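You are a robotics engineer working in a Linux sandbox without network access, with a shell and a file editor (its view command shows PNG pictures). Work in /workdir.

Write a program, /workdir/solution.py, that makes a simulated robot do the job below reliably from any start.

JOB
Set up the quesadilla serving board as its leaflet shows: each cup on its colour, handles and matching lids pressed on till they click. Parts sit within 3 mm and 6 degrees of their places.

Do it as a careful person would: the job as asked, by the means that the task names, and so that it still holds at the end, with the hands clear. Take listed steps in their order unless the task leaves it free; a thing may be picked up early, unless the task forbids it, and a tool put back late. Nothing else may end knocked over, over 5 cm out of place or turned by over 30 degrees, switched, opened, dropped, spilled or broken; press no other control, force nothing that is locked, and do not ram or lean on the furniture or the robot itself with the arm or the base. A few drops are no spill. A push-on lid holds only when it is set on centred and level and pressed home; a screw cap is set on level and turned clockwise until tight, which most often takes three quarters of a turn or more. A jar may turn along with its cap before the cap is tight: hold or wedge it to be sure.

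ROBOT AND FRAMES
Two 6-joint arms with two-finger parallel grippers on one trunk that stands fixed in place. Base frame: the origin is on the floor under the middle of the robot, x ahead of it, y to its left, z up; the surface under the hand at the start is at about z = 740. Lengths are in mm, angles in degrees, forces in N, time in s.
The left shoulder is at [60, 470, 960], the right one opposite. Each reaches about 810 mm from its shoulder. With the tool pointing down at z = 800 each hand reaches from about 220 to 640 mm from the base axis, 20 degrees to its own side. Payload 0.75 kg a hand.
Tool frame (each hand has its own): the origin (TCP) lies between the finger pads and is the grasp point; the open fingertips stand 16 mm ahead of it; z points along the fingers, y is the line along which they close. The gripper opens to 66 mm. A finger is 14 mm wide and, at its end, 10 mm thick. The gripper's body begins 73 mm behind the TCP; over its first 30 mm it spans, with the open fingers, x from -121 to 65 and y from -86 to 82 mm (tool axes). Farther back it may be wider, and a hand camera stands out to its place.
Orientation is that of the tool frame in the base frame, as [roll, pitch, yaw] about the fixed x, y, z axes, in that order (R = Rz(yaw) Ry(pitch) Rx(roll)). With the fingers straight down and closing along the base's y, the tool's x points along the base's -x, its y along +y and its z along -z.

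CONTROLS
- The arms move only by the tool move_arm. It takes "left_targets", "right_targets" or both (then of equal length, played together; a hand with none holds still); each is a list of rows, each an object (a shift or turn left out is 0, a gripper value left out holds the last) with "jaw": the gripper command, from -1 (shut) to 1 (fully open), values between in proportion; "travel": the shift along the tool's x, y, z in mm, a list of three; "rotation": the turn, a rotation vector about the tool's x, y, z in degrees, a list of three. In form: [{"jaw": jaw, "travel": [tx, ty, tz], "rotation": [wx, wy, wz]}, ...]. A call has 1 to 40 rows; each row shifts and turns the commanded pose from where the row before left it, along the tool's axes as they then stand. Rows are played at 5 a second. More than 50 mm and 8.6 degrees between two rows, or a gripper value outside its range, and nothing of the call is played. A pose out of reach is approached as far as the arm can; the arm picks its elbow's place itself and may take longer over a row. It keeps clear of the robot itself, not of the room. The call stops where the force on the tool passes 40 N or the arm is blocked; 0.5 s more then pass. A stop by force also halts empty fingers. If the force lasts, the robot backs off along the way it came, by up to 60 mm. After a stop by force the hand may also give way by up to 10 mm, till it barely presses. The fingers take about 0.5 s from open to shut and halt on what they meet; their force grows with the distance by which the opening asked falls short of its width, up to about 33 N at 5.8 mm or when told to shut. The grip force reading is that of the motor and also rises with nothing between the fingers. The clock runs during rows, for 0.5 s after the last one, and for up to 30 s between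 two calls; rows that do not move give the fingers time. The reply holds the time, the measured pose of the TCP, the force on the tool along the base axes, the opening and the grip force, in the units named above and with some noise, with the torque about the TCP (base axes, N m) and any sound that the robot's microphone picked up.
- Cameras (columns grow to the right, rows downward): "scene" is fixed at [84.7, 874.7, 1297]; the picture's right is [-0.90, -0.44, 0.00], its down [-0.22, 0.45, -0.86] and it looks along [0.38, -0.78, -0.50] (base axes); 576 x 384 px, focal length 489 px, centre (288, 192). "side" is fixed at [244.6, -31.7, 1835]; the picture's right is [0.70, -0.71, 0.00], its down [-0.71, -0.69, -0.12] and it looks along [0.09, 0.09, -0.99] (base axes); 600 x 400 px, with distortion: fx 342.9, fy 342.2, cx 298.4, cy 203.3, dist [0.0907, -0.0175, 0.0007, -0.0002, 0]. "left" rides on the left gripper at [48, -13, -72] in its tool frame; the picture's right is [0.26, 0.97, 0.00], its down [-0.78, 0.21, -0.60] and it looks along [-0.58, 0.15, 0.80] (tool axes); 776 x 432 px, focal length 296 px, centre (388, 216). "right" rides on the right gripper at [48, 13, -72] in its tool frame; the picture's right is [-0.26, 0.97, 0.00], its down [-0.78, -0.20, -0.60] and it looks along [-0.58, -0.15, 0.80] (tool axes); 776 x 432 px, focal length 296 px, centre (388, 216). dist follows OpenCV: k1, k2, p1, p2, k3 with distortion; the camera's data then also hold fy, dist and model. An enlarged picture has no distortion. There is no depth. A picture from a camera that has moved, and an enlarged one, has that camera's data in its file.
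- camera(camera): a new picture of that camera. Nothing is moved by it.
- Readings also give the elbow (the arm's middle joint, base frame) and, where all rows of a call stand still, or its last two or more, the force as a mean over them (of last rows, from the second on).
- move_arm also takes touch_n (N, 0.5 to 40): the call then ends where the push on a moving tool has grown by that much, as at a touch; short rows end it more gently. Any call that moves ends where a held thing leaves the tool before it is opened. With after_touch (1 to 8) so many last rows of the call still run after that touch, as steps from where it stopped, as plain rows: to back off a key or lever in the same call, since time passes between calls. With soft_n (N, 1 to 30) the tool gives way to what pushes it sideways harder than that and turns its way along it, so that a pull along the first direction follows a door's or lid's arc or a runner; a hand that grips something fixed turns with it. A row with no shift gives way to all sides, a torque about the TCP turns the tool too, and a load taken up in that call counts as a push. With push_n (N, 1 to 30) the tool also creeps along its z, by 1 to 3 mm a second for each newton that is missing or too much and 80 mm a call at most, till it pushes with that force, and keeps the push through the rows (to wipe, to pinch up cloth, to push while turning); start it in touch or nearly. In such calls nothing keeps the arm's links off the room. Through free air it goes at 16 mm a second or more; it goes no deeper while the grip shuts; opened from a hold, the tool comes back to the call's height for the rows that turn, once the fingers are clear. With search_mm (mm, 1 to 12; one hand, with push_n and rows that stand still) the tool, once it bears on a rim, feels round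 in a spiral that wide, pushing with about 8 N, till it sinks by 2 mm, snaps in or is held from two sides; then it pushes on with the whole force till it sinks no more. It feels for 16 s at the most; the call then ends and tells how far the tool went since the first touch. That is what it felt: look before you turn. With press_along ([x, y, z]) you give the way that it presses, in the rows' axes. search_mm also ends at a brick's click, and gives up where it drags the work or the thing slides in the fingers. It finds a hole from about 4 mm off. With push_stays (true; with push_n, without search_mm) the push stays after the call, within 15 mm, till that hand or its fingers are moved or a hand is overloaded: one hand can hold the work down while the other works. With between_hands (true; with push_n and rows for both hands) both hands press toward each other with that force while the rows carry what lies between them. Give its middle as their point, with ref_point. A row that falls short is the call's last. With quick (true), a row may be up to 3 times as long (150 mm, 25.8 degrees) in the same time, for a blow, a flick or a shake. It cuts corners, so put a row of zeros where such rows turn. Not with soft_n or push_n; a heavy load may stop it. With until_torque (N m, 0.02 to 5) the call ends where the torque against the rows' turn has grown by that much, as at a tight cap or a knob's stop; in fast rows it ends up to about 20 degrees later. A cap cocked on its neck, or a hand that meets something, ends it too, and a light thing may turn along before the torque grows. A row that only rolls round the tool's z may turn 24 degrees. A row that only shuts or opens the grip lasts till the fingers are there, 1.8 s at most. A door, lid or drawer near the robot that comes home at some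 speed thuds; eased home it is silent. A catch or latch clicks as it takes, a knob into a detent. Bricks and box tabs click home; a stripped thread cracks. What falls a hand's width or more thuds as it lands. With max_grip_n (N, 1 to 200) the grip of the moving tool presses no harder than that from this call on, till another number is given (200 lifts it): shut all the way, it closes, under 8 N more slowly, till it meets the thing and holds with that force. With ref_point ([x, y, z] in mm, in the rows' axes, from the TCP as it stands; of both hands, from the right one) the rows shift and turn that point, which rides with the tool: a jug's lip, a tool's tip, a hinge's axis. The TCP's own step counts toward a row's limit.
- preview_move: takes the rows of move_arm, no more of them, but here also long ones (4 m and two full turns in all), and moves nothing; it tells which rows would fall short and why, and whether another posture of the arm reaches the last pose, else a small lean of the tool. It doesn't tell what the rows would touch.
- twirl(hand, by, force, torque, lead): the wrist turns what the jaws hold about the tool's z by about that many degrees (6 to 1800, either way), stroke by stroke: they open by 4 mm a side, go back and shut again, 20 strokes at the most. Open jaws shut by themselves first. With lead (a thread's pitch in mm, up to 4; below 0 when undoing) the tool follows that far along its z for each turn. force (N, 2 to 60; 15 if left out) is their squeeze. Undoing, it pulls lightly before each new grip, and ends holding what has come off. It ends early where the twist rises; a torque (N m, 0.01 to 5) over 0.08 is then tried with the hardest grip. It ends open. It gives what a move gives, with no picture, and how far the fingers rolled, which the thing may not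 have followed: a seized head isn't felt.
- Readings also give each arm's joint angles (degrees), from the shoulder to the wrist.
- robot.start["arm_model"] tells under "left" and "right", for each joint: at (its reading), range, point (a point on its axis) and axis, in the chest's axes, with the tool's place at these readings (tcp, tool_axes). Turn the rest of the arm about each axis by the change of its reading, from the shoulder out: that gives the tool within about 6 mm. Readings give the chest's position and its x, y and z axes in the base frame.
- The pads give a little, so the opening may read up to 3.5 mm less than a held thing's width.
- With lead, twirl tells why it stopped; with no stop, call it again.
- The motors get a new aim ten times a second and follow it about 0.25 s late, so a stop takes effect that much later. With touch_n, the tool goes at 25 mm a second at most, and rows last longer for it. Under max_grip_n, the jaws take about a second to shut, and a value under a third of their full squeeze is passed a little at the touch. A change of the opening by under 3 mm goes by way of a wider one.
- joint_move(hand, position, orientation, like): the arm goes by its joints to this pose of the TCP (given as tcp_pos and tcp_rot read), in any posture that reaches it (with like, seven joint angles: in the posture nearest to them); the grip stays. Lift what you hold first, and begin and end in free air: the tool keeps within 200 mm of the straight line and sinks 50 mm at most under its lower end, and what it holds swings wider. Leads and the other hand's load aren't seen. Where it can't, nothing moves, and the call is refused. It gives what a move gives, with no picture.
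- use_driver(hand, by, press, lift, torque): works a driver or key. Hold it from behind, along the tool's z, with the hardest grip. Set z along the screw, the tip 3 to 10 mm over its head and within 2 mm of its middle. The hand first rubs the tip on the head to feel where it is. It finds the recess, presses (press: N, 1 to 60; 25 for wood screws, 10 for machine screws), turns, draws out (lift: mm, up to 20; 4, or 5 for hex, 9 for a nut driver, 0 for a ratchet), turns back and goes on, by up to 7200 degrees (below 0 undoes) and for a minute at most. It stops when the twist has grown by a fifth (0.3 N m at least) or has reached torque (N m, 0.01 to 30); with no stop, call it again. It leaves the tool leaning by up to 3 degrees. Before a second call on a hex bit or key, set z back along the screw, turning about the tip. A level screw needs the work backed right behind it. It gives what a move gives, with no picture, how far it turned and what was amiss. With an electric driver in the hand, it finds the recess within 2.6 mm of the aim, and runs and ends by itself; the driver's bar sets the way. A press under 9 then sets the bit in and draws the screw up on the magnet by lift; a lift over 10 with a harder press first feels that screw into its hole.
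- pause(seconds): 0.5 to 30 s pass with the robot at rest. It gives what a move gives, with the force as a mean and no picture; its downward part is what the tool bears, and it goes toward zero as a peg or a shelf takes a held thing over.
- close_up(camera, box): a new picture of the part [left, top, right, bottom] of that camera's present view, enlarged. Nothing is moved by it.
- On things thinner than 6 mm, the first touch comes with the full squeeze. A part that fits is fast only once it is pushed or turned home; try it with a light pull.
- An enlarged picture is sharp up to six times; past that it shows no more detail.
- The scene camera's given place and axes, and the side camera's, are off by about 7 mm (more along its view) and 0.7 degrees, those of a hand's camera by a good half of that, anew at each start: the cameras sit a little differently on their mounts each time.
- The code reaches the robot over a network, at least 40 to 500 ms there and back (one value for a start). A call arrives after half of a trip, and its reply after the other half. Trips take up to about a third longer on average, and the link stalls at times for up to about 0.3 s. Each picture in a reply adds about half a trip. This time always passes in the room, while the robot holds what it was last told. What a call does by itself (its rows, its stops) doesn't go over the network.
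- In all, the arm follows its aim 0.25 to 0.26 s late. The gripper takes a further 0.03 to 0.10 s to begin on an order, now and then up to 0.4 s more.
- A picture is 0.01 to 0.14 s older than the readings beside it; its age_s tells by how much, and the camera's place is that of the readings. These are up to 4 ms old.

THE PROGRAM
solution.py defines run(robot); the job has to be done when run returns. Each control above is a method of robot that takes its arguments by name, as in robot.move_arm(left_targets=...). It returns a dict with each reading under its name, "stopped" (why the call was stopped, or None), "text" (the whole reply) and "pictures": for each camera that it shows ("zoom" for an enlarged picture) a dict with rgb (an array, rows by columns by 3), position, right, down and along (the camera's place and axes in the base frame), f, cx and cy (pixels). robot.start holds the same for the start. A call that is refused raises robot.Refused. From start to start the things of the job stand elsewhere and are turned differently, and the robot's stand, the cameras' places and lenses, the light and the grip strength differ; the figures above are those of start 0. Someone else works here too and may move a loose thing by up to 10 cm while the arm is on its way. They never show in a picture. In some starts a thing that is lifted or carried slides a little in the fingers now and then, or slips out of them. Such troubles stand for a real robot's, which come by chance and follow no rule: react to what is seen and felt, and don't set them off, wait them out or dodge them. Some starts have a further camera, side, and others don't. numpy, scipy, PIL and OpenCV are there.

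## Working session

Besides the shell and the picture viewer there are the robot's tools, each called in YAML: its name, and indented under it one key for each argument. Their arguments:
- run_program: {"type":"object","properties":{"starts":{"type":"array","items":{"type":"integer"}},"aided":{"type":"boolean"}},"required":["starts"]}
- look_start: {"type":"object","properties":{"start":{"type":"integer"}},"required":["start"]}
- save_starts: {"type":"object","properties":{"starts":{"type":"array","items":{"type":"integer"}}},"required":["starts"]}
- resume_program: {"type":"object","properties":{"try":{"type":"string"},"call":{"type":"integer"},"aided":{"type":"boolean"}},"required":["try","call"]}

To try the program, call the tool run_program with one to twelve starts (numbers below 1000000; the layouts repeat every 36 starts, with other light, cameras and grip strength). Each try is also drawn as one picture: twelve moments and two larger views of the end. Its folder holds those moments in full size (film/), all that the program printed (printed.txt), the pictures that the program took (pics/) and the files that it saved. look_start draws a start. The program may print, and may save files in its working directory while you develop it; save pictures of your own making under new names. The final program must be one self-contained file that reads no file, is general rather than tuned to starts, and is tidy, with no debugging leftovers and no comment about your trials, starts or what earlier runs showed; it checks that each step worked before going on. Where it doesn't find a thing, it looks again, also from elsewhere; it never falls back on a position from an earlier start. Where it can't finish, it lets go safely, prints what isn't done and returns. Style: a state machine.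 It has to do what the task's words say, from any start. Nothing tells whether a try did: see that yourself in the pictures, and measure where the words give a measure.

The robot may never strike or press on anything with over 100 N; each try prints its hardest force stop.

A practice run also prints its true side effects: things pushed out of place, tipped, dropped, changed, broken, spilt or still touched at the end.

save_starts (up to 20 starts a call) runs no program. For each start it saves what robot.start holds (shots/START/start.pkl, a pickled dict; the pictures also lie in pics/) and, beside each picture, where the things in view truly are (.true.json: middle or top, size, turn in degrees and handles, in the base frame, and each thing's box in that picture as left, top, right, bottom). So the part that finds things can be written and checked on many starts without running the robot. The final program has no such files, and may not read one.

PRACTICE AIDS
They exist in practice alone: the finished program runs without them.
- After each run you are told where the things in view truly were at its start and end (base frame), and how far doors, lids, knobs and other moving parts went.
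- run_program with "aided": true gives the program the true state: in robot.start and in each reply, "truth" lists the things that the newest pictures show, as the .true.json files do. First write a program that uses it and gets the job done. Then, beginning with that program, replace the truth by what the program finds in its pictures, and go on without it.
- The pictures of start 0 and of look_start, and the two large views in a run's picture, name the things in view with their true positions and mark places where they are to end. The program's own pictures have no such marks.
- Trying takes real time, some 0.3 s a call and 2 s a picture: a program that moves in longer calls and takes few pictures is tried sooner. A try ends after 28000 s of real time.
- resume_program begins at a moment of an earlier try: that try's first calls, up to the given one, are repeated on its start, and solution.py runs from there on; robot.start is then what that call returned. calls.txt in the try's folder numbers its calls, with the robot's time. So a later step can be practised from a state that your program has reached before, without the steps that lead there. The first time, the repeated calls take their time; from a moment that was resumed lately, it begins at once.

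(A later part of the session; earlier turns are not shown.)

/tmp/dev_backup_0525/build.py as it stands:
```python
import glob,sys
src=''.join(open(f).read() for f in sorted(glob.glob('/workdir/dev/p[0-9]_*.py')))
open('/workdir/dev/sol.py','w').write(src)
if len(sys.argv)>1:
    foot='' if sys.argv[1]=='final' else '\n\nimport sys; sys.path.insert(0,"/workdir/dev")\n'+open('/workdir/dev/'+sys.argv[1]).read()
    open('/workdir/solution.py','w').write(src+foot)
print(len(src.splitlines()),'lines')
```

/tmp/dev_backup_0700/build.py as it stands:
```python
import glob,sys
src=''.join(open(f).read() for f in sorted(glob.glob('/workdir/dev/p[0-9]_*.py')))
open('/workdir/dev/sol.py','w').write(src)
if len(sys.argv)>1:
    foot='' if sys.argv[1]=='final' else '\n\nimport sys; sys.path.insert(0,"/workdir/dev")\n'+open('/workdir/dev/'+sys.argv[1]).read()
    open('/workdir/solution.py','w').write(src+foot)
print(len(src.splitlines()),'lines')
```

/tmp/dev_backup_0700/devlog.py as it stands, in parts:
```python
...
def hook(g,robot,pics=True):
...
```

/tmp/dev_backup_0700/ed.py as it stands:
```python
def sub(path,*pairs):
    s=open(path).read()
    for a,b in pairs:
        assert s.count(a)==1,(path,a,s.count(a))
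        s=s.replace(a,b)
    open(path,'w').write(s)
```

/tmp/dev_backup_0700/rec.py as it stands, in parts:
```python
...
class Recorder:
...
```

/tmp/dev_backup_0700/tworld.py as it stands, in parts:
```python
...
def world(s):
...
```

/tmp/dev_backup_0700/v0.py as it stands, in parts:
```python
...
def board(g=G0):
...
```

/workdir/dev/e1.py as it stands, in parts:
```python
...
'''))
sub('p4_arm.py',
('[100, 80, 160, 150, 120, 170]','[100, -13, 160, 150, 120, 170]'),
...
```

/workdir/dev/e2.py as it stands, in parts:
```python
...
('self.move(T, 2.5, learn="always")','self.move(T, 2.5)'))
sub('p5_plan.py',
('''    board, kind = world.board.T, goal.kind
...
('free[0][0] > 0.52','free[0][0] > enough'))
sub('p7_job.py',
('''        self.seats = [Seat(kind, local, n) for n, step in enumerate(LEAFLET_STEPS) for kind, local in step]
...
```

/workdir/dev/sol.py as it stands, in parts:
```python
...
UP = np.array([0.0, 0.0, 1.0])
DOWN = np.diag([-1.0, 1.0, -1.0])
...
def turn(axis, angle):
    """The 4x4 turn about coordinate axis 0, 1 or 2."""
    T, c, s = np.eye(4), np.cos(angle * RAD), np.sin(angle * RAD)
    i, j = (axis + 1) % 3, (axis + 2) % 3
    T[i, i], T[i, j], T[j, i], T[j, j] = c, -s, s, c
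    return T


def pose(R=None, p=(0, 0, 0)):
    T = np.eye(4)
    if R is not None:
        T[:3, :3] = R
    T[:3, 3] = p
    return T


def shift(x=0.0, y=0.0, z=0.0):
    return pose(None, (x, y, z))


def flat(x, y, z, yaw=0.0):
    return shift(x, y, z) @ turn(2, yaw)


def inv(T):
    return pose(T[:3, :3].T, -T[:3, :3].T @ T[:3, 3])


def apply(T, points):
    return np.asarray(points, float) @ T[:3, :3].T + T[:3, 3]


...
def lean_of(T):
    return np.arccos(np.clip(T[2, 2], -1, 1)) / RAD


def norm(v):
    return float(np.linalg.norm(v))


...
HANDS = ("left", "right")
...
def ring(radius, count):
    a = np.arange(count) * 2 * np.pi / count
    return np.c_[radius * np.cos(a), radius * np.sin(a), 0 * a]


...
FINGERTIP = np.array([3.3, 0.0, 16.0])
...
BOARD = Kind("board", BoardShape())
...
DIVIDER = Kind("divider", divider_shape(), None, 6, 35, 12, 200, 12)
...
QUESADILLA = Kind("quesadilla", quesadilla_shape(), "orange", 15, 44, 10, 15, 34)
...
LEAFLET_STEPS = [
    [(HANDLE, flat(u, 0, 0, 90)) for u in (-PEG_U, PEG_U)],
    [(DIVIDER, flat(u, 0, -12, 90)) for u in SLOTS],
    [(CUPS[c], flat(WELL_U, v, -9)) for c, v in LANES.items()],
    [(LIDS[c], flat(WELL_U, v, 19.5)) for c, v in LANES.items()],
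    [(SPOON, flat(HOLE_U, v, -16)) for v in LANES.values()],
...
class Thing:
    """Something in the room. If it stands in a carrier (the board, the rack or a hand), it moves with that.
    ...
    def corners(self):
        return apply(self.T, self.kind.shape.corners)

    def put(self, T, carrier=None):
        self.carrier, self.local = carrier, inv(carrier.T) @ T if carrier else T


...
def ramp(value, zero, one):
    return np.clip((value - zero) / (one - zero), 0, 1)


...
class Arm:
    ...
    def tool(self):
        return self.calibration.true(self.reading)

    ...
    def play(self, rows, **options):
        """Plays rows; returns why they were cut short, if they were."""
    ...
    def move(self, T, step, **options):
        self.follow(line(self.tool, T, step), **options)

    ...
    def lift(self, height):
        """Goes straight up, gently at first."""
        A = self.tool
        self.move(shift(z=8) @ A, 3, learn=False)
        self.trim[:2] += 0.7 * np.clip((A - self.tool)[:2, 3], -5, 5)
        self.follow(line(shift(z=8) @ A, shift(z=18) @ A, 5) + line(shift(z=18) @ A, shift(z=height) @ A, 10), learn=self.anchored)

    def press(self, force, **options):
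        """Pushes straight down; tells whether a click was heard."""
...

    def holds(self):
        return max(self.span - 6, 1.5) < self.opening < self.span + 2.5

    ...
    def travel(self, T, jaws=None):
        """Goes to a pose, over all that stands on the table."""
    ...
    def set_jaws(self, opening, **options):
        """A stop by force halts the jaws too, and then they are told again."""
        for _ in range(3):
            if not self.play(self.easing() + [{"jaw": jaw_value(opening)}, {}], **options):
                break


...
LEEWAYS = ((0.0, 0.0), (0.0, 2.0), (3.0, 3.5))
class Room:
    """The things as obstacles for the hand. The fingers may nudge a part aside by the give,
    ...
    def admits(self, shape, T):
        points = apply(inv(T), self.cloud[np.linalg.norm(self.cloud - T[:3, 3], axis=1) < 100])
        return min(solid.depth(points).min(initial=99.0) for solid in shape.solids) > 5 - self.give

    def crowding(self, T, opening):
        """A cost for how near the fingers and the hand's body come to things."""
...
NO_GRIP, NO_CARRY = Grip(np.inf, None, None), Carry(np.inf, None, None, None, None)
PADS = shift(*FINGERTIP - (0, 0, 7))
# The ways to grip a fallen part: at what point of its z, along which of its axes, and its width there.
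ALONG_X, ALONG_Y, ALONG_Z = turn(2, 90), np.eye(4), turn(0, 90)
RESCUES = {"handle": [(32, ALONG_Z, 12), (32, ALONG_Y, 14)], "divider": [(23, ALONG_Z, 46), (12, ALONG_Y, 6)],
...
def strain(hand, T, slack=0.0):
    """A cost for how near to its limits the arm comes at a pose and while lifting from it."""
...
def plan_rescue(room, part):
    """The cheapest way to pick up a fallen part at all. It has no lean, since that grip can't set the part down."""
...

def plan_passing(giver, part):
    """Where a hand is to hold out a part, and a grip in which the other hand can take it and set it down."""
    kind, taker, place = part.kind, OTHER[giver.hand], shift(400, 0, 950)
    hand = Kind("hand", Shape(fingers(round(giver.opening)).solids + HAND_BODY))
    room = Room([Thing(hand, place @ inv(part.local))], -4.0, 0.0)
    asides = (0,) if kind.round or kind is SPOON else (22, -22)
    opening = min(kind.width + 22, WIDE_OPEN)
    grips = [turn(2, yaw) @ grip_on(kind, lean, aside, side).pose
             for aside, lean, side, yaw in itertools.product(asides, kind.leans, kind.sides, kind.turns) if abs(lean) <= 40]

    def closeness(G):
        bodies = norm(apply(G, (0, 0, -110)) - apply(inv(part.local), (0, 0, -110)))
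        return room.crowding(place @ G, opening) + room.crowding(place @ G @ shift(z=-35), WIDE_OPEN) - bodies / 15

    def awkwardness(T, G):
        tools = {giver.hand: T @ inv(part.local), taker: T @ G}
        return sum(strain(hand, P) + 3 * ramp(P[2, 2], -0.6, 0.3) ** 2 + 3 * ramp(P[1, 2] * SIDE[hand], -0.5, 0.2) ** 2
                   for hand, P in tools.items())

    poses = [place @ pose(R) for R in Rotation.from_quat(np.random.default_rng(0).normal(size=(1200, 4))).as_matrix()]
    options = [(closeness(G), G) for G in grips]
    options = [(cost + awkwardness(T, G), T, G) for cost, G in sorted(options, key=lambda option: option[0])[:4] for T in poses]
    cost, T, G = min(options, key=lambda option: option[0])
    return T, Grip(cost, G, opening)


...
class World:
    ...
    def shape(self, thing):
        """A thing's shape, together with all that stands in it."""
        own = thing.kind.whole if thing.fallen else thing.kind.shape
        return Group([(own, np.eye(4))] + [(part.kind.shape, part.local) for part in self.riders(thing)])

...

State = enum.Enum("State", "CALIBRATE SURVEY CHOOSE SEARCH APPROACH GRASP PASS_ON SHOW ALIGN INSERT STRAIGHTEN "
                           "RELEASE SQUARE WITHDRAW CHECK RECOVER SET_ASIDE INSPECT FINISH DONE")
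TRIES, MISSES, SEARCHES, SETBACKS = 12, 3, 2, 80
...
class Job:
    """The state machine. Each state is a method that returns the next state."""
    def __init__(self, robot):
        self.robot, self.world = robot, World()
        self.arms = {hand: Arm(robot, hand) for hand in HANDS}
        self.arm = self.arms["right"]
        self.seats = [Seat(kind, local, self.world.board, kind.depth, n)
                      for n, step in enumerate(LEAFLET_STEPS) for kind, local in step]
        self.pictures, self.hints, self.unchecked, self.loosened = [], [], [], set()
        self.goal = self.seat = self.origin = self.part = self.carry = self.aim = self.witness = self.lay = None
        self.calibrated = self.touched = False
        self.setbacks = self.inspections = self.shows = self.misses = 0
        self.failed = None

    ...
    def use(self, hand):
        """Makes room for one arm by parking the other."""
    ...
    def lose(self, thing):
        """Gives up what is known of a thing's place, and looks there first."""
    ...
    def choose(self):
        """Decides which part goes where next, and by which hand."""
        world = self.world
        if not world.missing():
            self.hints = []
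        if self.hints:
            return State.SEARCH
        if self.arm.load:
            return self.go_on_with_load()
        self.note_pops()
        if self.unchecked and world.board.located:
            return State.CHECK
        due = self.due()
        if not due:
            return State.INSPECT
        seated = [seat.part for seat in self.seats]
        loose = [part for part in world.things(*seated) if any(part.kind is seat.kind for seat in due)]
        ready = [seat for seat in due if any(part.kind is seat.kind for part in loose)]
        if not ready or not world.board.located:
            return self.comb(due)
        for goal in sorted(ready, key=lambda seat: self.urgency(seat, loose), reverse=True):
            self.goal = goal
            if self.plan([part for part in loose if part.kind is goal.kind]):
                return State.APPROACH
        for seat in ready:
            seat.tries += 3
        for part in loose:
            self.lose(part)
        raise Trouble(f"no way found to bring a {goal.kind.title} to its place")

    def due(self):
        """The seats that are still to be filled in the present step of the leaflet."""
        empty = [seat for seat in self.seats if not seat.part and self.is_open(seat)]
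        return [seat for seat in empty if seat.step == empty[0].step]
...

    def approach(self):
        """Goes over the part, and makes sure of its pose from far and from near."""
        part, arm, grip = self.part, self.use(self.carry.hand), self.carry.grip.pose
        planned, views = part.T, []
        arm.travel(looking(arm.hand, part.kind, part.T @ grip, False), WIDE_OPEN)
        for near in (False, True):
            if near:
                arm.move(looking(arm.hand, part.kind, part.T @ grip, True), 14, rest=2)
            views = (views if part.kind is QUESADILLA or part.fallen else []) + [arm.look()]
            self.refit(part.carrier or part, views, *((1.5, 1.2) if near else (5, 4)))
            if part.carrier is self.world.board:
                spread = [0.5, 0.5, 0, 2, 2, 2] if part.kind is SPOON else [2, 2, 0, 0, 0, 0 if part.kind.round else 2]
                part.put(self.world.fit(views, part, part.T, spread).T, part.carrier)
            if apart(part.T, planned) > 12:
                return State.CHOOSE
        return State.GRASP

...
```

```bash
cd /workdir/runs/041_start95; cut -c1-230 log.txt | head -120
```

```text
0 -- CALIBRATE
0 -- SEARCH
1 move l 1 [477.8 153.5 955.2] err [ 2.2  0.9 -0.2] 0.3 Fz -0.9 op 65.8 stops so far: 1, the hardest at 52 N
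3 move l 5 [525.7 159.5 954.6] err [ 1.1  0.7 -0.8] 0.2 Fz 3.0 op 65.8 stops so far: 1, the hardest at 52 N
5 move l 13 [469.3 102.4 969.5] err [-1.2  0.1 -0.2] 0.4 Fz -0.4 op 65.8 stops so far: 1, the hardest at 52 N
7 move l 9 [425.3 156.8 931.8] err [ 0.4 -0.2 -2.4] 0.5 Fz -0.1 op 65.8 stops so far: 1, the hardest at 52 N
9 move l 14 [408.0  50.3 954.9] err [-1.2 -0.4 -0.6] 0.1 Fz -2.3 op 65.8 stops so far: 1, the hardest at 52 N
10 spot_fallen quesadilla 0.75[540.0 108.8 766.2] lean 171 0.75[539.8 108.9 766.3] lean 171 0.74[539.2 109.0 766.4] lean 170 TRUE []
10 ===== quesadilla from [543.6 109.7 791.8] to [-97.5   0.0]  left cost 0.3 lean 150 open 35
11 move l 9 [495.1 108.7 847.7] err [ 1.9 -0.6  2.4] 0.4 Fz 2.3 op 65.8 stops so far: 1, the hardest at 52 N
12 fit 1 quesadilla sup 0.59 seen 139 share 1.00 d [-5.5 -0.9  3.0 -2.6  3.8 -0.4] at [548.7 108.9 788.1]
13 move l 4 [541.1 108.3 823.7] err [-1.2  1.8 -2.3] 0.4 Fz -0.3 op 65.8 stops so far: 1, the hardest at 52 N
14 fit 2 quesadilla sup 0.51 seen 262 share 0.90 d [ 0.7 -0.4  2.0 -0.6  0.1 -0.2] at [547.6 108.4 790.0]
14 fit 3 quesadilla sup 0.49 seen 268 share 0.91 d [-1.5  0.1  4.6  0.1 -0.6 -0.0] at [549.2 109.1 787.1]
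14 -- GRASP
15 play max_grip_n=200 [542.6 108.1 812.5] op 34.9 grip 0.1 F [-7.7  6.2  1.2] stops so far: 1, the hardest at 52 N
15 move l 3 [543.2 107.6 812.3] err [-0.6  0.4  0.2] 0.3 Fz 1.2 op 34.9 stops so far: 1, the hardest at 52 N
16 move l 4 [545.6 108.2 797.7] err [ 1.8 -1.6  1.2] 0.3 Fz 1.3 op 34.9 stops so far: 1, the hardest at 52 N
17 move l 3 [545.6 108.3 792.7] err [ 0.4  0.5 -1.1] 0.3 Fz 2.0 op 34.9 stops so far: 1, the hardest at 52 N
18 play max_grip_n=15 [546.0 109.4 791.7] op 13.7 grip 12.3 F [-9.0  6.7 -0.7] stops so far: 1, the hardest at 52 N
19 move l 3 [546.0 109.4 799.7] err [-1.8  2.0 -3.2] 0.6 Fz -3.7 op 13.7 stops so far: 1, the hardest at 52 N
20 move l 5 [546.0 109.4 836.7] err [ 0.1  0.3 -3.7] 0.8 Fz -3.7 op 13.7 stops so far: 1, the hardest at 52 N
20 -- PASS_ON
21 move l 31 [399.5   0.3 948.5] err [ 2.4 -1.7 -2.3] 0.4 Fz -4.3 op 13.7 stops so far: 1, the hardest at 52 N
22 fit 4 quesadilla sup 0.86 seen 101 share 0.69 d [ 1.0 -0.3  4.1 -0.4 -5.3  0.2] at [401.2  -4.7 945.2]
23 move r 1 [ 340.0 -502.3 1031.1] err [-0.5  1.3  0.2] 0.2 Fz -1.1 op 66.2 stops so far: 1, the hardest at 52 N
25 move r 25 [ 419.2 -164.7  964.1] err [0.9 0.8 0.1] 0.5 Fz 2.1 op 66.2 stops so far: 1, the hardest at 52 N
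26 move r 4 [ 414.7 -130.6  957.9] err [-0.3 -0.7 -0.8] 0.5 Fz 1.6 op 66.2 stops so far: 1, the hardest at 52 N
27 both 5 sup 0.63 seen 226 [ 2.9  0.6 -4.4 -0.0  1.2 -0.8]
28 move r 5 [410.3 -91.3 949.1] err [-0.6  0.2 -0.8] 0.3 Fz 1.6 op 66.2 stops so far: 1, the hardest at 52 N
29 both 6 sup 0.50 seen 220 [ 0.1  0.1 -0.8 -0.6 -0.2  0.3]
30 play max_grip_n=200 [407.9 -71.5 946.2] op 37.2 grip 0.0 F [-5.5 -3.4  2.9] stops so far: 1, the hardest at 52 N
30 move r 4 [408.3 -70.9 946.4] err [-0.4 -0.6 -0.2] 0.3 Fz 2.9 op 37.2 stops so far: 1, the hardest at 52 N
31 move r 4 [406.6 -59.2 944.5] err [-0.2 -0.7  0.1] 0.4 Fz 1.4 op 37.2 stops so far: 1, the hardest at 52 N
32 move r 3 [405.5 -51.3 943.3] err [-0.4  0.0 -0.2] 0.4 Fz 0.7 op 37.2 stops so far: 1, the hardest at 52 N
33 move r 1 [405.5 -51.3 943.3] err [-0.2  0.0 -0.4] 0.2 Fz 2.3 op 37.2 stops so far: 1, the hardest at 52 N
34 play max_grip_n=15 [405.0 -51.4 942.6] op 11.9 grip 14.5 F [-1.7 -1.3 -0.6] stops so far: 1, the hardest at 52 N
36 move l 9 [399.1  69.5 959.9] err [ 0.6 -1.6 21.8] 2.7 Fz -3.2 op 31.2 stops so far: 1, the hardest at 52 N
37 move l 1 [399.7  67.9 981.6] err [-1.4  1.0 18.8] 2.4 Fz -3.0 op 31.2 stops so far: 1, the hardest at 52 N
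39 move l 25 [ 340.0  500.0 1030.0] err [-1.4  0.4  1.7] 0.4 Fz -2.6 op 31.2 stops so far: 1, the hardest at 52 N
39 -- SHOW
40 move r 1 [405.3 -51.3 956.2] err [ 0.8 -0.1  4.2] 0.4 Fz -4.2 op 11.5 stops so far: 1, the hardest at 52 N
43 move r 43 [395.4 -90.0 929.8] err [-1.2 -0.2 -4.2] 0.5 Fz -2.6 op 11.5 stops so far: 1, the hardest at 52 N
45 move l 1 [ 340.2  501.1 1033.1] err [-0.2  0.4  1.9] 0.3 Fz -3.9 op 31.2 stops so far: 1, the hardest at 52 N
47 move l 25 [431.7 108.0 934.0] err [-0.6  0.2  1.6] 0.1 Fz 1.6 op 65.6 stops so far: 1, the hardest at 52 N
49 move l 25 [ 340.0  500.0 1030.0] err [-0.6  0.6  0.6] 0.3 Fz -2.8 op 65.6 stops so far: 1, the hardest at 52 N
49 fingers sup 0.92 seen 118 [ 0.8  0.0 -1.9  0.0  0.1  0.1]
49 fit 7 quesadilla sup 0.80 seen 250 share 0.75 d [-2.2 -1.4  0.3 -0.7  0.0 -0.3] at [416.5 -91.5 879.2]
49 fit 8 quesadilla sup 0.81 seen 250 share 0.75 d [-12.5  -1.5  -3.4  -0.7  14.9  -0.3] at [416.5 -91.5 879.2]
49 fit 9 quesadilla sup 0.80 seen 250 share 0.75 d [  6.9  -1.4   6.6  -0.6 -14.8  -0.4] at [416.6 -91.5 879.3]
49 fit 10 quesadilla sup 0.81 seen 248 share 0.74 d [-23.4  -1.4  -4.3  -0.7  29.7  -0.2] at [416.6 -91.5 879.3]
49 fit 11 quesadilla sup 0.70 seen 232 share 0.77 d [ 13.8  -0.5  14.6  -0.1 -18.7  -0.0] at [416.3 -90.5 879.1]
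49 shown quesadilla [-2.2 -1.4  0.3 -0.7  0.0 -0.3]
49 -- ALIGN
50 move r 1 [393.7 -89.2 929.0] err [ 0.7  1.1 14.6] 1.8 Fz -2.0 op 11.5 stops so far: 1, the hardest at 52 N
52 move r 19 [300.6 143.9 887.1] err [-0.9 -1.5 -4.2] 0.6 Fz 1.7 op 11.5 stops so far: 1, the hardest at 52 N
53 fit 12 board sup 0.47 seen 171 share 0.21 d [ 0.9 -1.8 -0.3 -0.0  0.2  0.1] at [372.5  81.5 763.7]
53 fit 13 board sup 0.47 seen 170 share 0.21 d [ 1.1 -2.2 -0.2 -0.0  0.2 -0.0] at [372.2  81.3 763.8]
54 move r 8 [298.8 142.7 821.4] err [1.9 0.1 1.0] 0.5 Fz 1.6 op 11.5 stops so far: 1, the hardest at 52 N
55 fit 14 board sup 0.43 seen 148 share 0.21 d [ 1.2  0.5 -0.5 -0.0 -0.0  0.1] at [373.0  80.3 763.5]
55 fit 15 board sup 0.45 seen 146 share 0.21 d [ 1.6 -0.2 -0.6 -0.0 -0.0 -0.2] at [372.3  79.8 763.4]
56 move r 3 [299.1 141.5 816.0] err [ 0.9 -0.0  0.8] 0.3 Fz 1.6 op 11.5 stops so far: 1, the hardest at 52 N
56 -- INSERT
57 move r 1 [299.1 141.5 814.0] err [ 0.6 -0.4 -0.5] 0.3 Fz 2.4 op 11.5 stops so far: 1, the hardest at 52 N
58 move r 2 [299.1 141.5 811.0] err [ 0.6 -0.6 -0.1] 0.4 Fz 2.2 op 11.5 stops so far: 1, the hardest at 52 N
58 -- RELEASE height 0.8 off [ 0.6 -0.8]
59 -- WITHDRAW
60 move r 3 [299.6 140.6 818.5] err [-0.3 -2.6 -5.0] 1.0 Fz -3.9 op 19.3 stops so far: 1, the hardest at 52 N
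61 move r 4 [299.6 140.6 842.5] err [ 1.0  0.5 -2.7] 0.7 Fz -2.7 op 19.3 stops so far: 1, the hardest at 52 N
62 move r 4 [301.0  85.6 849.6] err [-1.5  3.8  0.5] 0.1 Fz -2.5 op 66.1 stops so far: 1, the hardest at 52 N
62 -- CHECK
63 move r 7 [291.3 139.4 879.2] err [-1.5  2.4 -1.5] 0.4 Fz -0.6 op 66.1 stops so far: 1, the hardest at 52 N
64 fit 16 board sup 0.51 seen 351 share 0.44 d [-0.4 -0.9  0.8  0.0  0.1 -0.3] at [372.0  80.7 764.8]
64 fit 17 board sup 0.51 seen 350 share 0.44 d [-0.3 -1.1  0.8  0.0  0.1 -0.3] at [371.9  80.6 764.8]
65 move r 7 [295.5 117.2 912.5] err [-0.1  1.9  3.1] 0.2 Fz 0.0 op 66.1 stops so far: 1, the hardest at 52 N
66 fit 18 board sup 0.46 seen 542 share 0.65 d [-0.2  0.2  0.6  0.1  0.1  0.1] at [372.2  80.9 764.6]
66 fit 19 board sup 0.46 seen 542 share 0.65 d [-0.3  0.2  0.6  0.1  0.1  0.1] at [372.2  80.9 764.6]
66 fit 20 quesadilla sup 0.79 seen 264 share 0.66 d [ 0.5  0.9 -0.1  0.1 -0.0  1.5] at [298.0 165.3 764.6]
66 fit 21 quesadilla sup 0.79 seen 255 share 0.64 d [-1.3 -1.3 -1.6 -1.6 -0.0 -1.0] at [300.3 163.5 763.1]
66 checked quesadilla [ 0.5  0.9 -0.1  0.1 -0.0  1.5] - 
66 ===== quesadilla from [298.0 165.3 764.6] to [-97.5   0.0]  left cost 2.8 lean 0 open 25
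67 move r 19 [ 340.0 -500.0 1030.0] err [-1.6  3.6  4.8] 0.3 Fz -3.5 op 66.1 stops so far: 1, the hardest at 52 N
68 move l 1 [ 341.1  501.3 1031.7] err [0.2 1.0 0.6] 0.6 Fz -3.4 op 65.6 stops so far: 1, the hardest at 52 N
70 move l 15 [296.9 191.8 887.6] err [ 0.2 -0.5  1.5] 0.4 Fz 1.0 op 65.6 stops so far: 1, the hardest at 52 N
71 fit 22 board sup 0.49 seen 722 share 0.87 d [-1.5  1.8  0.4 -0.0 -0.0 -0.0] at [374.0  82.5 764.4]
71 fit 23 board sup 0.49 seen 722 share 0.87 d [-1.5  1.8  0.4 -0.0 -0.1 -0.0] at [374.0  82.5 764.4]
71 fit 24 quesadilla sup 0.80 seen 140 share 0.72 d [-3.6  0.5  0.0 -0.0  0.0 -2.0] at [299.5 163.2 764.2]
72 move l 4 [299.6 160.0 849.2] err [ 0.2 -0.4  0.7] 0.1 Fz 0.7 op 65.6 stops so far: 1, the hardest at 52 N
73 fit 25 board sup 0.51 seen 1383 share 0.83 d [-0.1 -0.1  0.5 -0.0 -0.1  0.0] at [373.9  82.6 764.5]
73 fit 26 board sup 0.51 seen 1383 share 0.83 d [-0.1 -0.1  0.5 -0.0 -0.1  0.1] at [373.9  82.6 764.5]
73 fit 27 quesadilla sup 0.80 seen 267 share 0.68 d [-0.1  0.0  0.0 -0.0  0.0 -0.2] at [299.2 163.2 764.3]
73 -- GRASP
74 play max_grip_n=200 [299.6 158.2 838.6] op 25.5 grip 0.0 F [ 0.6 -0.5  2.4] stops so far: 1, the hardest at 52 N
74 move l 4 [299.4 159.9 837.3] err [ 0.2 -1.8  1.3] 0.5 Fz 2.4 op 25.5 stops so far: 1, the hardest at 52 N
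75 move l 5 [299.3 159.9 822.3] err [ 0.9 -0.4  0.8] 0.7 Fz 2.4 op 25.5 stops so far: 1, the hardest at 52 N
76 move l 3 [299.3 159.9 817.3] err [0.0 0.2 0.1] 0.8 Fz 2.5 op 25.5 stops so far: 1, the hardest at 52 N
77 play max_grip_n=15 [299.3 160.5 817.5] op 11.6 grip 12.5 F [-1.6 -0.3 -0.8] stops so far: 1, the hardest at 52 N
78 move l 3 [299.3 160.5 825.5] err [-1.1  1.2 -1.2] 0.2 Fz -4.2 op 11.5 stops so far: 1, the hardest at 52 N
79 move l 5 [299.3 160.5 862.5] err [-1.1  0.6 -1.5] 0.3 Fz -4.8 op 11.5 stops so far: 1, the hardest at 52 N
79 -- SHOW
80 move l 20 [422.7  90.0 936.1] err [-0.7  1.1 -4.1] 0.3 Fz -2.3 op 11.5 stops so far: 1, the hardest at 52 N
82 move r 1 [ 339.8 -497.9 1036.3] err [0.4 0.0 1.6] 0.1 Fz -3.2 op 66.1 stops so far: 1, the hardest at 52 N
84 move r 25 [ 432.0 -106.8  934.1] err [-0.0 -0.3 -1.3] 0.3 Fz 2.5 op 66.1 stops so far: 1, the hardest at 52 N
86 move r 25 [ 340.0 -500.0 1030.0] err [-1.0  0.1  1.4] 0.5 Fz -3.0 op 66.1 stops so far: 1, the hardest at 52 N
86 fingers sup 0.90 seen 124 [-0.9 -0.1 -0.6 -0.1  0.6 -0.1]
86 fit 28 quesadilla sup 0.64 seen 250 share 0.70 d [ 0.2  1.3 -1.1  0.4 -2.2  0.4] at [419.0  89.8 877.9]
86 fit 29 quesadilla sup 0.64 seen 250 share 0.70 d [ 11.9   1.3   0.4   0.4 -16.9   0.4] at [419.0  89.8 878.0]
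86 fit 30 quesadilla sup 0.62 seen 250 share 0.70 d [-11.4   1.2   0.6   0.4  12.4   0.4] at [419.0  89.9 878.0]
86 fit 31 quesadilla sup 0.44 seen 250 share 0.74 d [-9.1 -0.7  5.1 -0.4  5.4 -0.4] at [446.5  91.7 894.2]
86 fit 32 quesadilla sup 0.64 seen 253 share 0.72 d [-21.9   1.1   5.6   0.4  19.2   0.5] at [418.8  90.0 878.6]
86 shown quesadilla [ 0.2  1.3 -1.1  0.4 -2.2  0.4]
86 -- ALIGN
87 move l 1 [423.5  90.9 933.1] err [ 0.7  0.3 -0.0] 0.3 Fz -0.9 op 11.5 stops so far: 1, the hardest at 52 N
89 move l 7 [373.1 181.0 895.5] err [1.1 0.5 0.4] 0.4 Fz 1.1 op 11.5 stops so far: 1, the hardest at 52 N
90 fit 33 board sup 0.46 seen 379 share 0.46 d [-0.2 -1.3  0.4 -0.0  0.0 -0.0] at [372.6  82.8 764.4]
90 fit 34 board sup 0.46 seen 379 share 0.46 d [-0.2 -1.4  0.5  0.0  0.0  0.0] at [372.5  82.8 764.5]
91 move l 5 [371.8 181.1 863.8] err [ 0.6 -1.0  1.6] 0.4 Fz 2.0 op 11.5 stops so far: 1, the hardest at 52 N
92 fit 35 board sup 0.51 seen 310 share 0.39 d [ 0.1  0.2  0.6  0.0 -0.0 -0.0] at [372.8  82.7 764.6]
92 fit 36 board sup 0.51 seen 309 share 0.39 d [ 0.2  0.7  0.5 -0.0  0.0 -0.2] at [373.3  82.7 764.5]
93 move l 3 [372.0 181.0 859.0] err [ 0.6 -0.3  1.1] 0.3 Fz 1.9 op 11.5 stops so far: 1, the hardest at 52 N
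```

View /workdir/runs/041_start95/film.png

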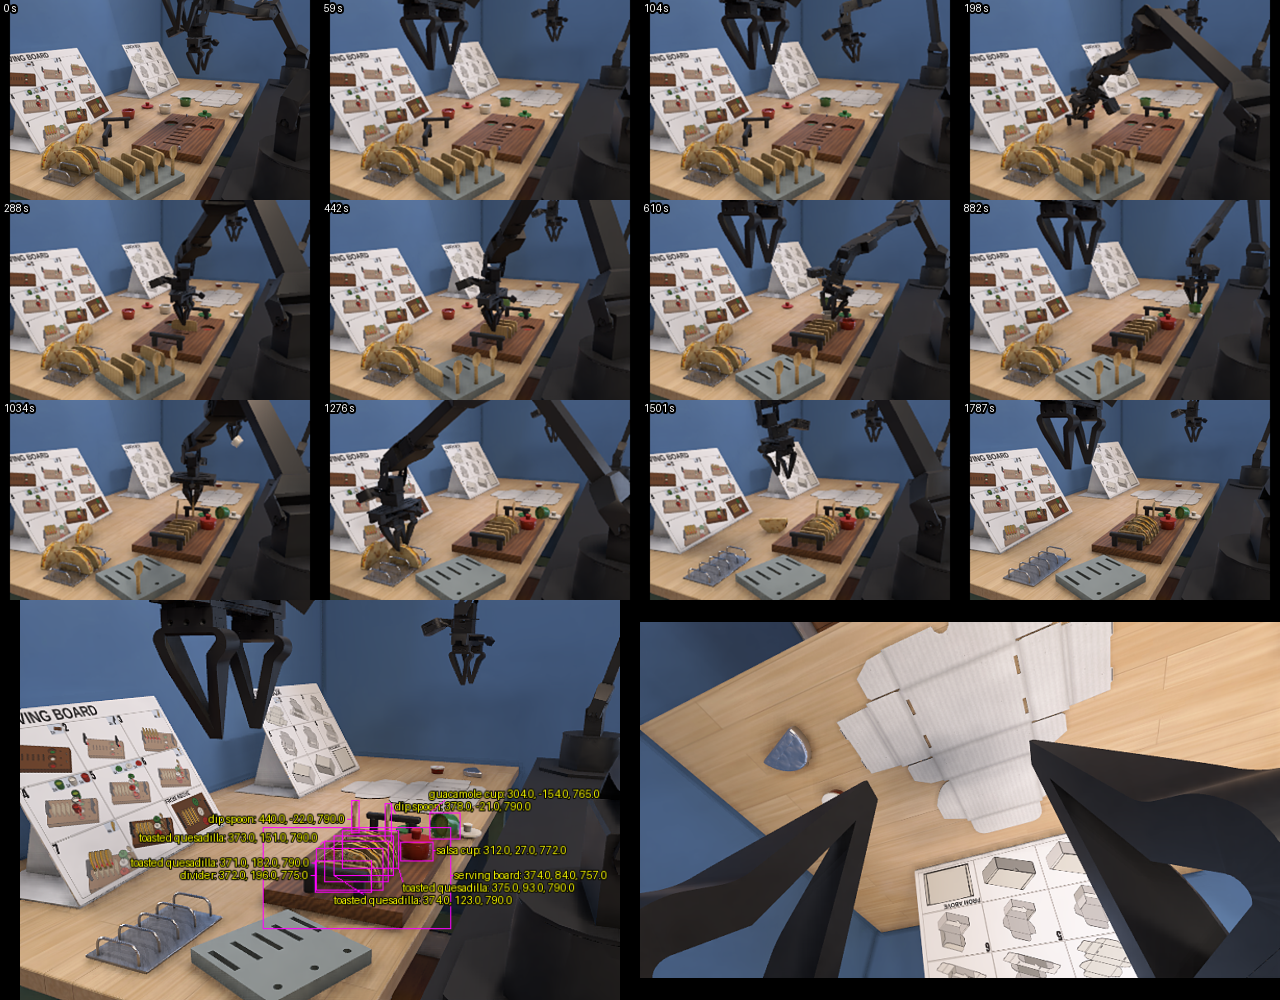

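```bash
cd /workdir/dev; grep -n "^def ring" -A4 p1_geom.py; grep -n "skin\|self.middle" p1_geom.py; cat > e.py <<'EOF'
from ed import sub
sub('p5_plan.py',
('''def plan_passing(giver, part):''','''def plan_drag(room, part):
    """For a part that lies flat where it can't be gripped: a hand, the pose in which its fingertips bear on the part,
    and a shift that takes the part to where it can be gripped."""
    if part.kind not in (DIVIDER, QUESADILLA) or abs(part.T[2, 1]) < 0.7:
        return None
    x, y, _ = apply(part.T, part.kind.shape.middle)
    poses = [(lean, flat(x, y, part.corners[:, 2].max(), yaw) @ turn(1, -lean) @ pose(DOWN) @ shift(*-FINGERTIP))
             for lean in (0, 15, 30, 45) for yaw in range(0, 360, 20)]
    for way in np.vstack([ring(distance, 16) for distance in (60, 100, 140, 180)]):
        steps = [shift(*t * way) for t in np.linspace(0, 1, 5)]
        if all(room.admits(part.kind.shape, shift(z=6) @ step @ part.T) for step in steps[1:]):
            options = [(lean / 15 + sum(strain(hand, step @ T) for step in steps[::4]), hand, T) for hand in HANDS for lean, T in poses]
            for cost, hand, T in sorted(options, key=lambda option: option[0])[:12]:
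                if cost + sum(room.crowding(step @ T, DRAG_OPENING) for step in steps) < np.inf:
                    if all(plan_rescue(room, Thing(part.kind, shift(*t * way) @ part.T)).hand for t in (0.8, 1)):
                        return hand, T, way
                    break
    return None


def plan_passing(giver, part):'''),
('''PADS = shift(*FINGERTIP - (0, 0, 7))
''','''PADS = shift(*FINGERTIP - (0, 0, 7))
DRAG_OPENING = 12.0
'''))
sub('p4_arm.py',('''    def holds(self):''','''    def wipe(self, way, force):
        """Moves by a level shift, and keeps pushing down meanwhile."""
        back, count = self.tool[:3, :3].T, int(norm(way) / 5)
        self.play([{"travel": (back @ way / count).tolist()}] * count, push_n=force, press_along=(back @ -UP).tolist())

    def holds(self):'''))
sub('p7_job.py',
('''SEARCH APPROACH GRASP PASS_ON SHOW ALIGN INSERT STRAIGHTEN "
                           "RELEASE''','''SEARCH DRAG APPROACH GRASP PASS_ON SHOW ALIGN INSERT "
                           "STRAIGHTEN RELEASE'''),
('''        for seat in ready:
            seat.tries += 3
''','''        for part in loose:
            self.part, self.dragging = part, part.fallen and plan_drag(Room(world.things(part), *LEEWAYS[0]), part)
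            if self.dragging:
                return State.DRAG
        for seat in ready:
            seat.tries += 3
'''),
('''self.witness = self.lay = None
''','''self.witness = self.lay = None
        self.dragging = None
'''),
('''    def approach(self):''','''    def drag(self):
        """Slides a part that lies flat, under the fingertips, to where it can be gripped. It is then looked for anew."""
        (hand, T, way), part = self.dragging, self.part
        arm = self.use(hand)
        arm.travel(shift(z=8) @ T, DRAG_OPENING)
        part.put(shift(*way) @ part.T)
        self.lose(part)
        self.goal.tries += 1
        arm.press(3)
        arm.wipe(way, 3)
        arm.lift(40)
        return State.CHOOSE

    def approach(self):'''))
EOF
python e.py; python build.py
cat > t41.py <<'EOF'
from sol import *
import time, types
np.set_printoptions(suppress=True,precision=0,linewidth=200)
B=Thing(BOARD,flat(375,84,764,-88))
things=[B]+[Thing(k,l,B) for st in LEAFLET_STEPS for k,l in st][:-1]
def rest(kind,R,x,y,yaw):
    T=flat(x,y,0,yaw)@R@shift(z=-26); return shift(z=740-apply(T,kind.shape.corners)[:,2].min())@T
room=Room(things,0,0)
for x,y,yaw in ((380,280,0),(510,200,90),(510,92,90),(540,92,45),(600,92,90),(510,0,90),(540,0,0),(570,0,45),(600,0,0),(380,-120,0),(570,-120,135)):
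    p=Thing(QUESADILLA,rest(QUESADILLA,turn(0,90),x,y,yaw)); p.fallen=True; t=time.time()
    d=plan_drag(room,p); print(x,y,yaw,d and (d[0],round(180-lean_of(d[1])),d[2]),'%.1fs'%(time.time()-t),flush=True)
EOF
timeout 280 python t41.py
```

```text
182:def ring(radius, count):
183-    a = np.arange(count) * 2 * np.pi / count
184-    return np.c_[radius * np.cos(a), radius * np.sin(a), 0 * a]
185-
186-
224:        self.middle = (self.corners.min(0) + self.corners.max(0)) / 2
227:    def skin(self):
2317 lines
380 280 0 ('left', 0, array([55., 23.,  0.])) 0.6s
510 200 90 ('left', 15, array([60.,  0.,  0.])) 0.2s
510 92 90 ('left', 30, array([60.,  0.,  0.])) 0.3s
540 92 45 ('left', 15, array([ 0., 60.,  0.])) 0.4s
600 92 90 ('left', 30, array([ 0., 60.,  0.])) 0.2s
510 0 90 ('left', 30, array([42., 42.,  0.])) 0.3s
540 0 0 ('left', 30, array([38., 92.,  0.])) 1.5s
570 0 45 ('right', 45, array([ -0., -60.,   0.])) 0.6s
600 0 0 ('left', 45, array([ 54., 129.,   0.])) 1.6s
380 -120 0 ('right', 0, array([-55., -23.,   0.])) 0.8s
570 -120 135 ('right', 15, array([-60.,   0.,   0.])) 0.4s
```

```bash
cd /workdir/dev; cat > e.py <<'EOF'
from ed import sub
sub('p5_plan.py',
('''    for way in np.vstack([ring(distance, 16) for distance in (60, 100, 140, 180)]):
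''','''    ways = np.vstack([ring(distance, 16) for distance in (60, 100, 140, 180)])
    for way in sorted(ways, key=lambda way: norm(way) + 300 * ramp(abs(x + way[0] - 420), 140, 240)):
'''))
EOF
python e.py; python build.py; timeout 200 python t41.py
cat > x6.py <<'EOF'
import rec, devlog, random, os
def run(robot):
    robot=rec.Recorder(robot); say=devlog.hook(globals(),robot); J=Job(robot)
    start=int(os.getcwd().split('start')[-1]); rng=random.Random(start)
    step=1 if start%4==3 else 5
    J.seats=[s for s in J.seats if s.step==step][:1]
    st={'laid':False,'dragged':False}
    grasp,plan,drag=Job.grasp,Job.plan,Job.drag
    def g(s):
        r=grasp(s)
        if st['laid']: return r
        st['laid']=True; arm=s.arm; part=arm.load; B=s.world.board.T
        opts=[]
        for _ in range(400):
            x=B[0,3]+100+(rng.uniform(40,60) if start%2 else rng.uniform(60,100)); y=B[1,3]+rng.uniform(-100,60)
            T=flat(x,y,0,rng.uniform(0,360))@turn(0,rng.choice((55,-55)))@shift(z=-20); T=shift(z=746-apply(T,part.kind.shape.corners)[:,2].min())@T
            P=T@inv(part.local); room=Room(s.world.things(part),0,0)
            if strain(arm.hand,P)<9 and room.admits(part.kind.shape,T) and room.crowding(P,30)<30: opts.append(P); break
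        if not opts: say('NO PLACE'); st['dragged']=True; return r
        arm.travel(opts[0]); arm.set_jaws(arm.opening+22); arm.move(arm.tool@shift(z=-40),8); say('LAID',part.T[:3,3])
        s.lose(part); arm.load=None; arm.lift(40)
        return State.CHOOSE
    def p(s,loose):
        if any(q.fallen and abs(q.T[2,1])>0.7 for q in loose) and not st['dragged']: say('forced drag; plan was',plan(s,loose)); return False
        return plan(s,loose)
    def d(s):
        st['dragged']=True; say('DRAG',apply(s.part.T,s.part.kind.shape.middle),s.dragging[0],round(180-lean_of(s.dragging[1])),s.dragging[2]); return drag(s)
    Job.grasp,Job.plan,Job.drag=g,p,d
    J.run(); print(robot.n,'calls',round(robot.t))
EOF
python build.py x6.py
```

```text
2318 lines
380 280 0 ('left', 0, array([42., 42.,  0.])) 0.2s
510 200 90 ('left', 0, array([42., 42.,  0.])) 0.1s
510 92 90 ('left', 15, array([42., 42.,  0.])) 0.2s
540 92 45 ('left', 15, array([ 0., 60.,  0.])) 0.2s
600 92 90 ('left', 30, array([-42.,  42.,   0.])) 0.2s
510 0 90 ('left', 30, array([42., 42.,  0.])) 0.1s
540 0 0 ('left', 30, array([  0., 100.,   0.])) 0.9s
570 0 45 ('right', 45, array([ -0., -60.,   0.])) 0.2s
600 0 0 ('left', 45, array([ 54., 129.,   0.])) 1.3s
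380 -120 0 ('right', 0, array([ 42., -42.,   0.])) 0.2s
570 -120 135 ('right', 15, array([-60.,   0.,   0.])) 0.1s
2318 lines
```

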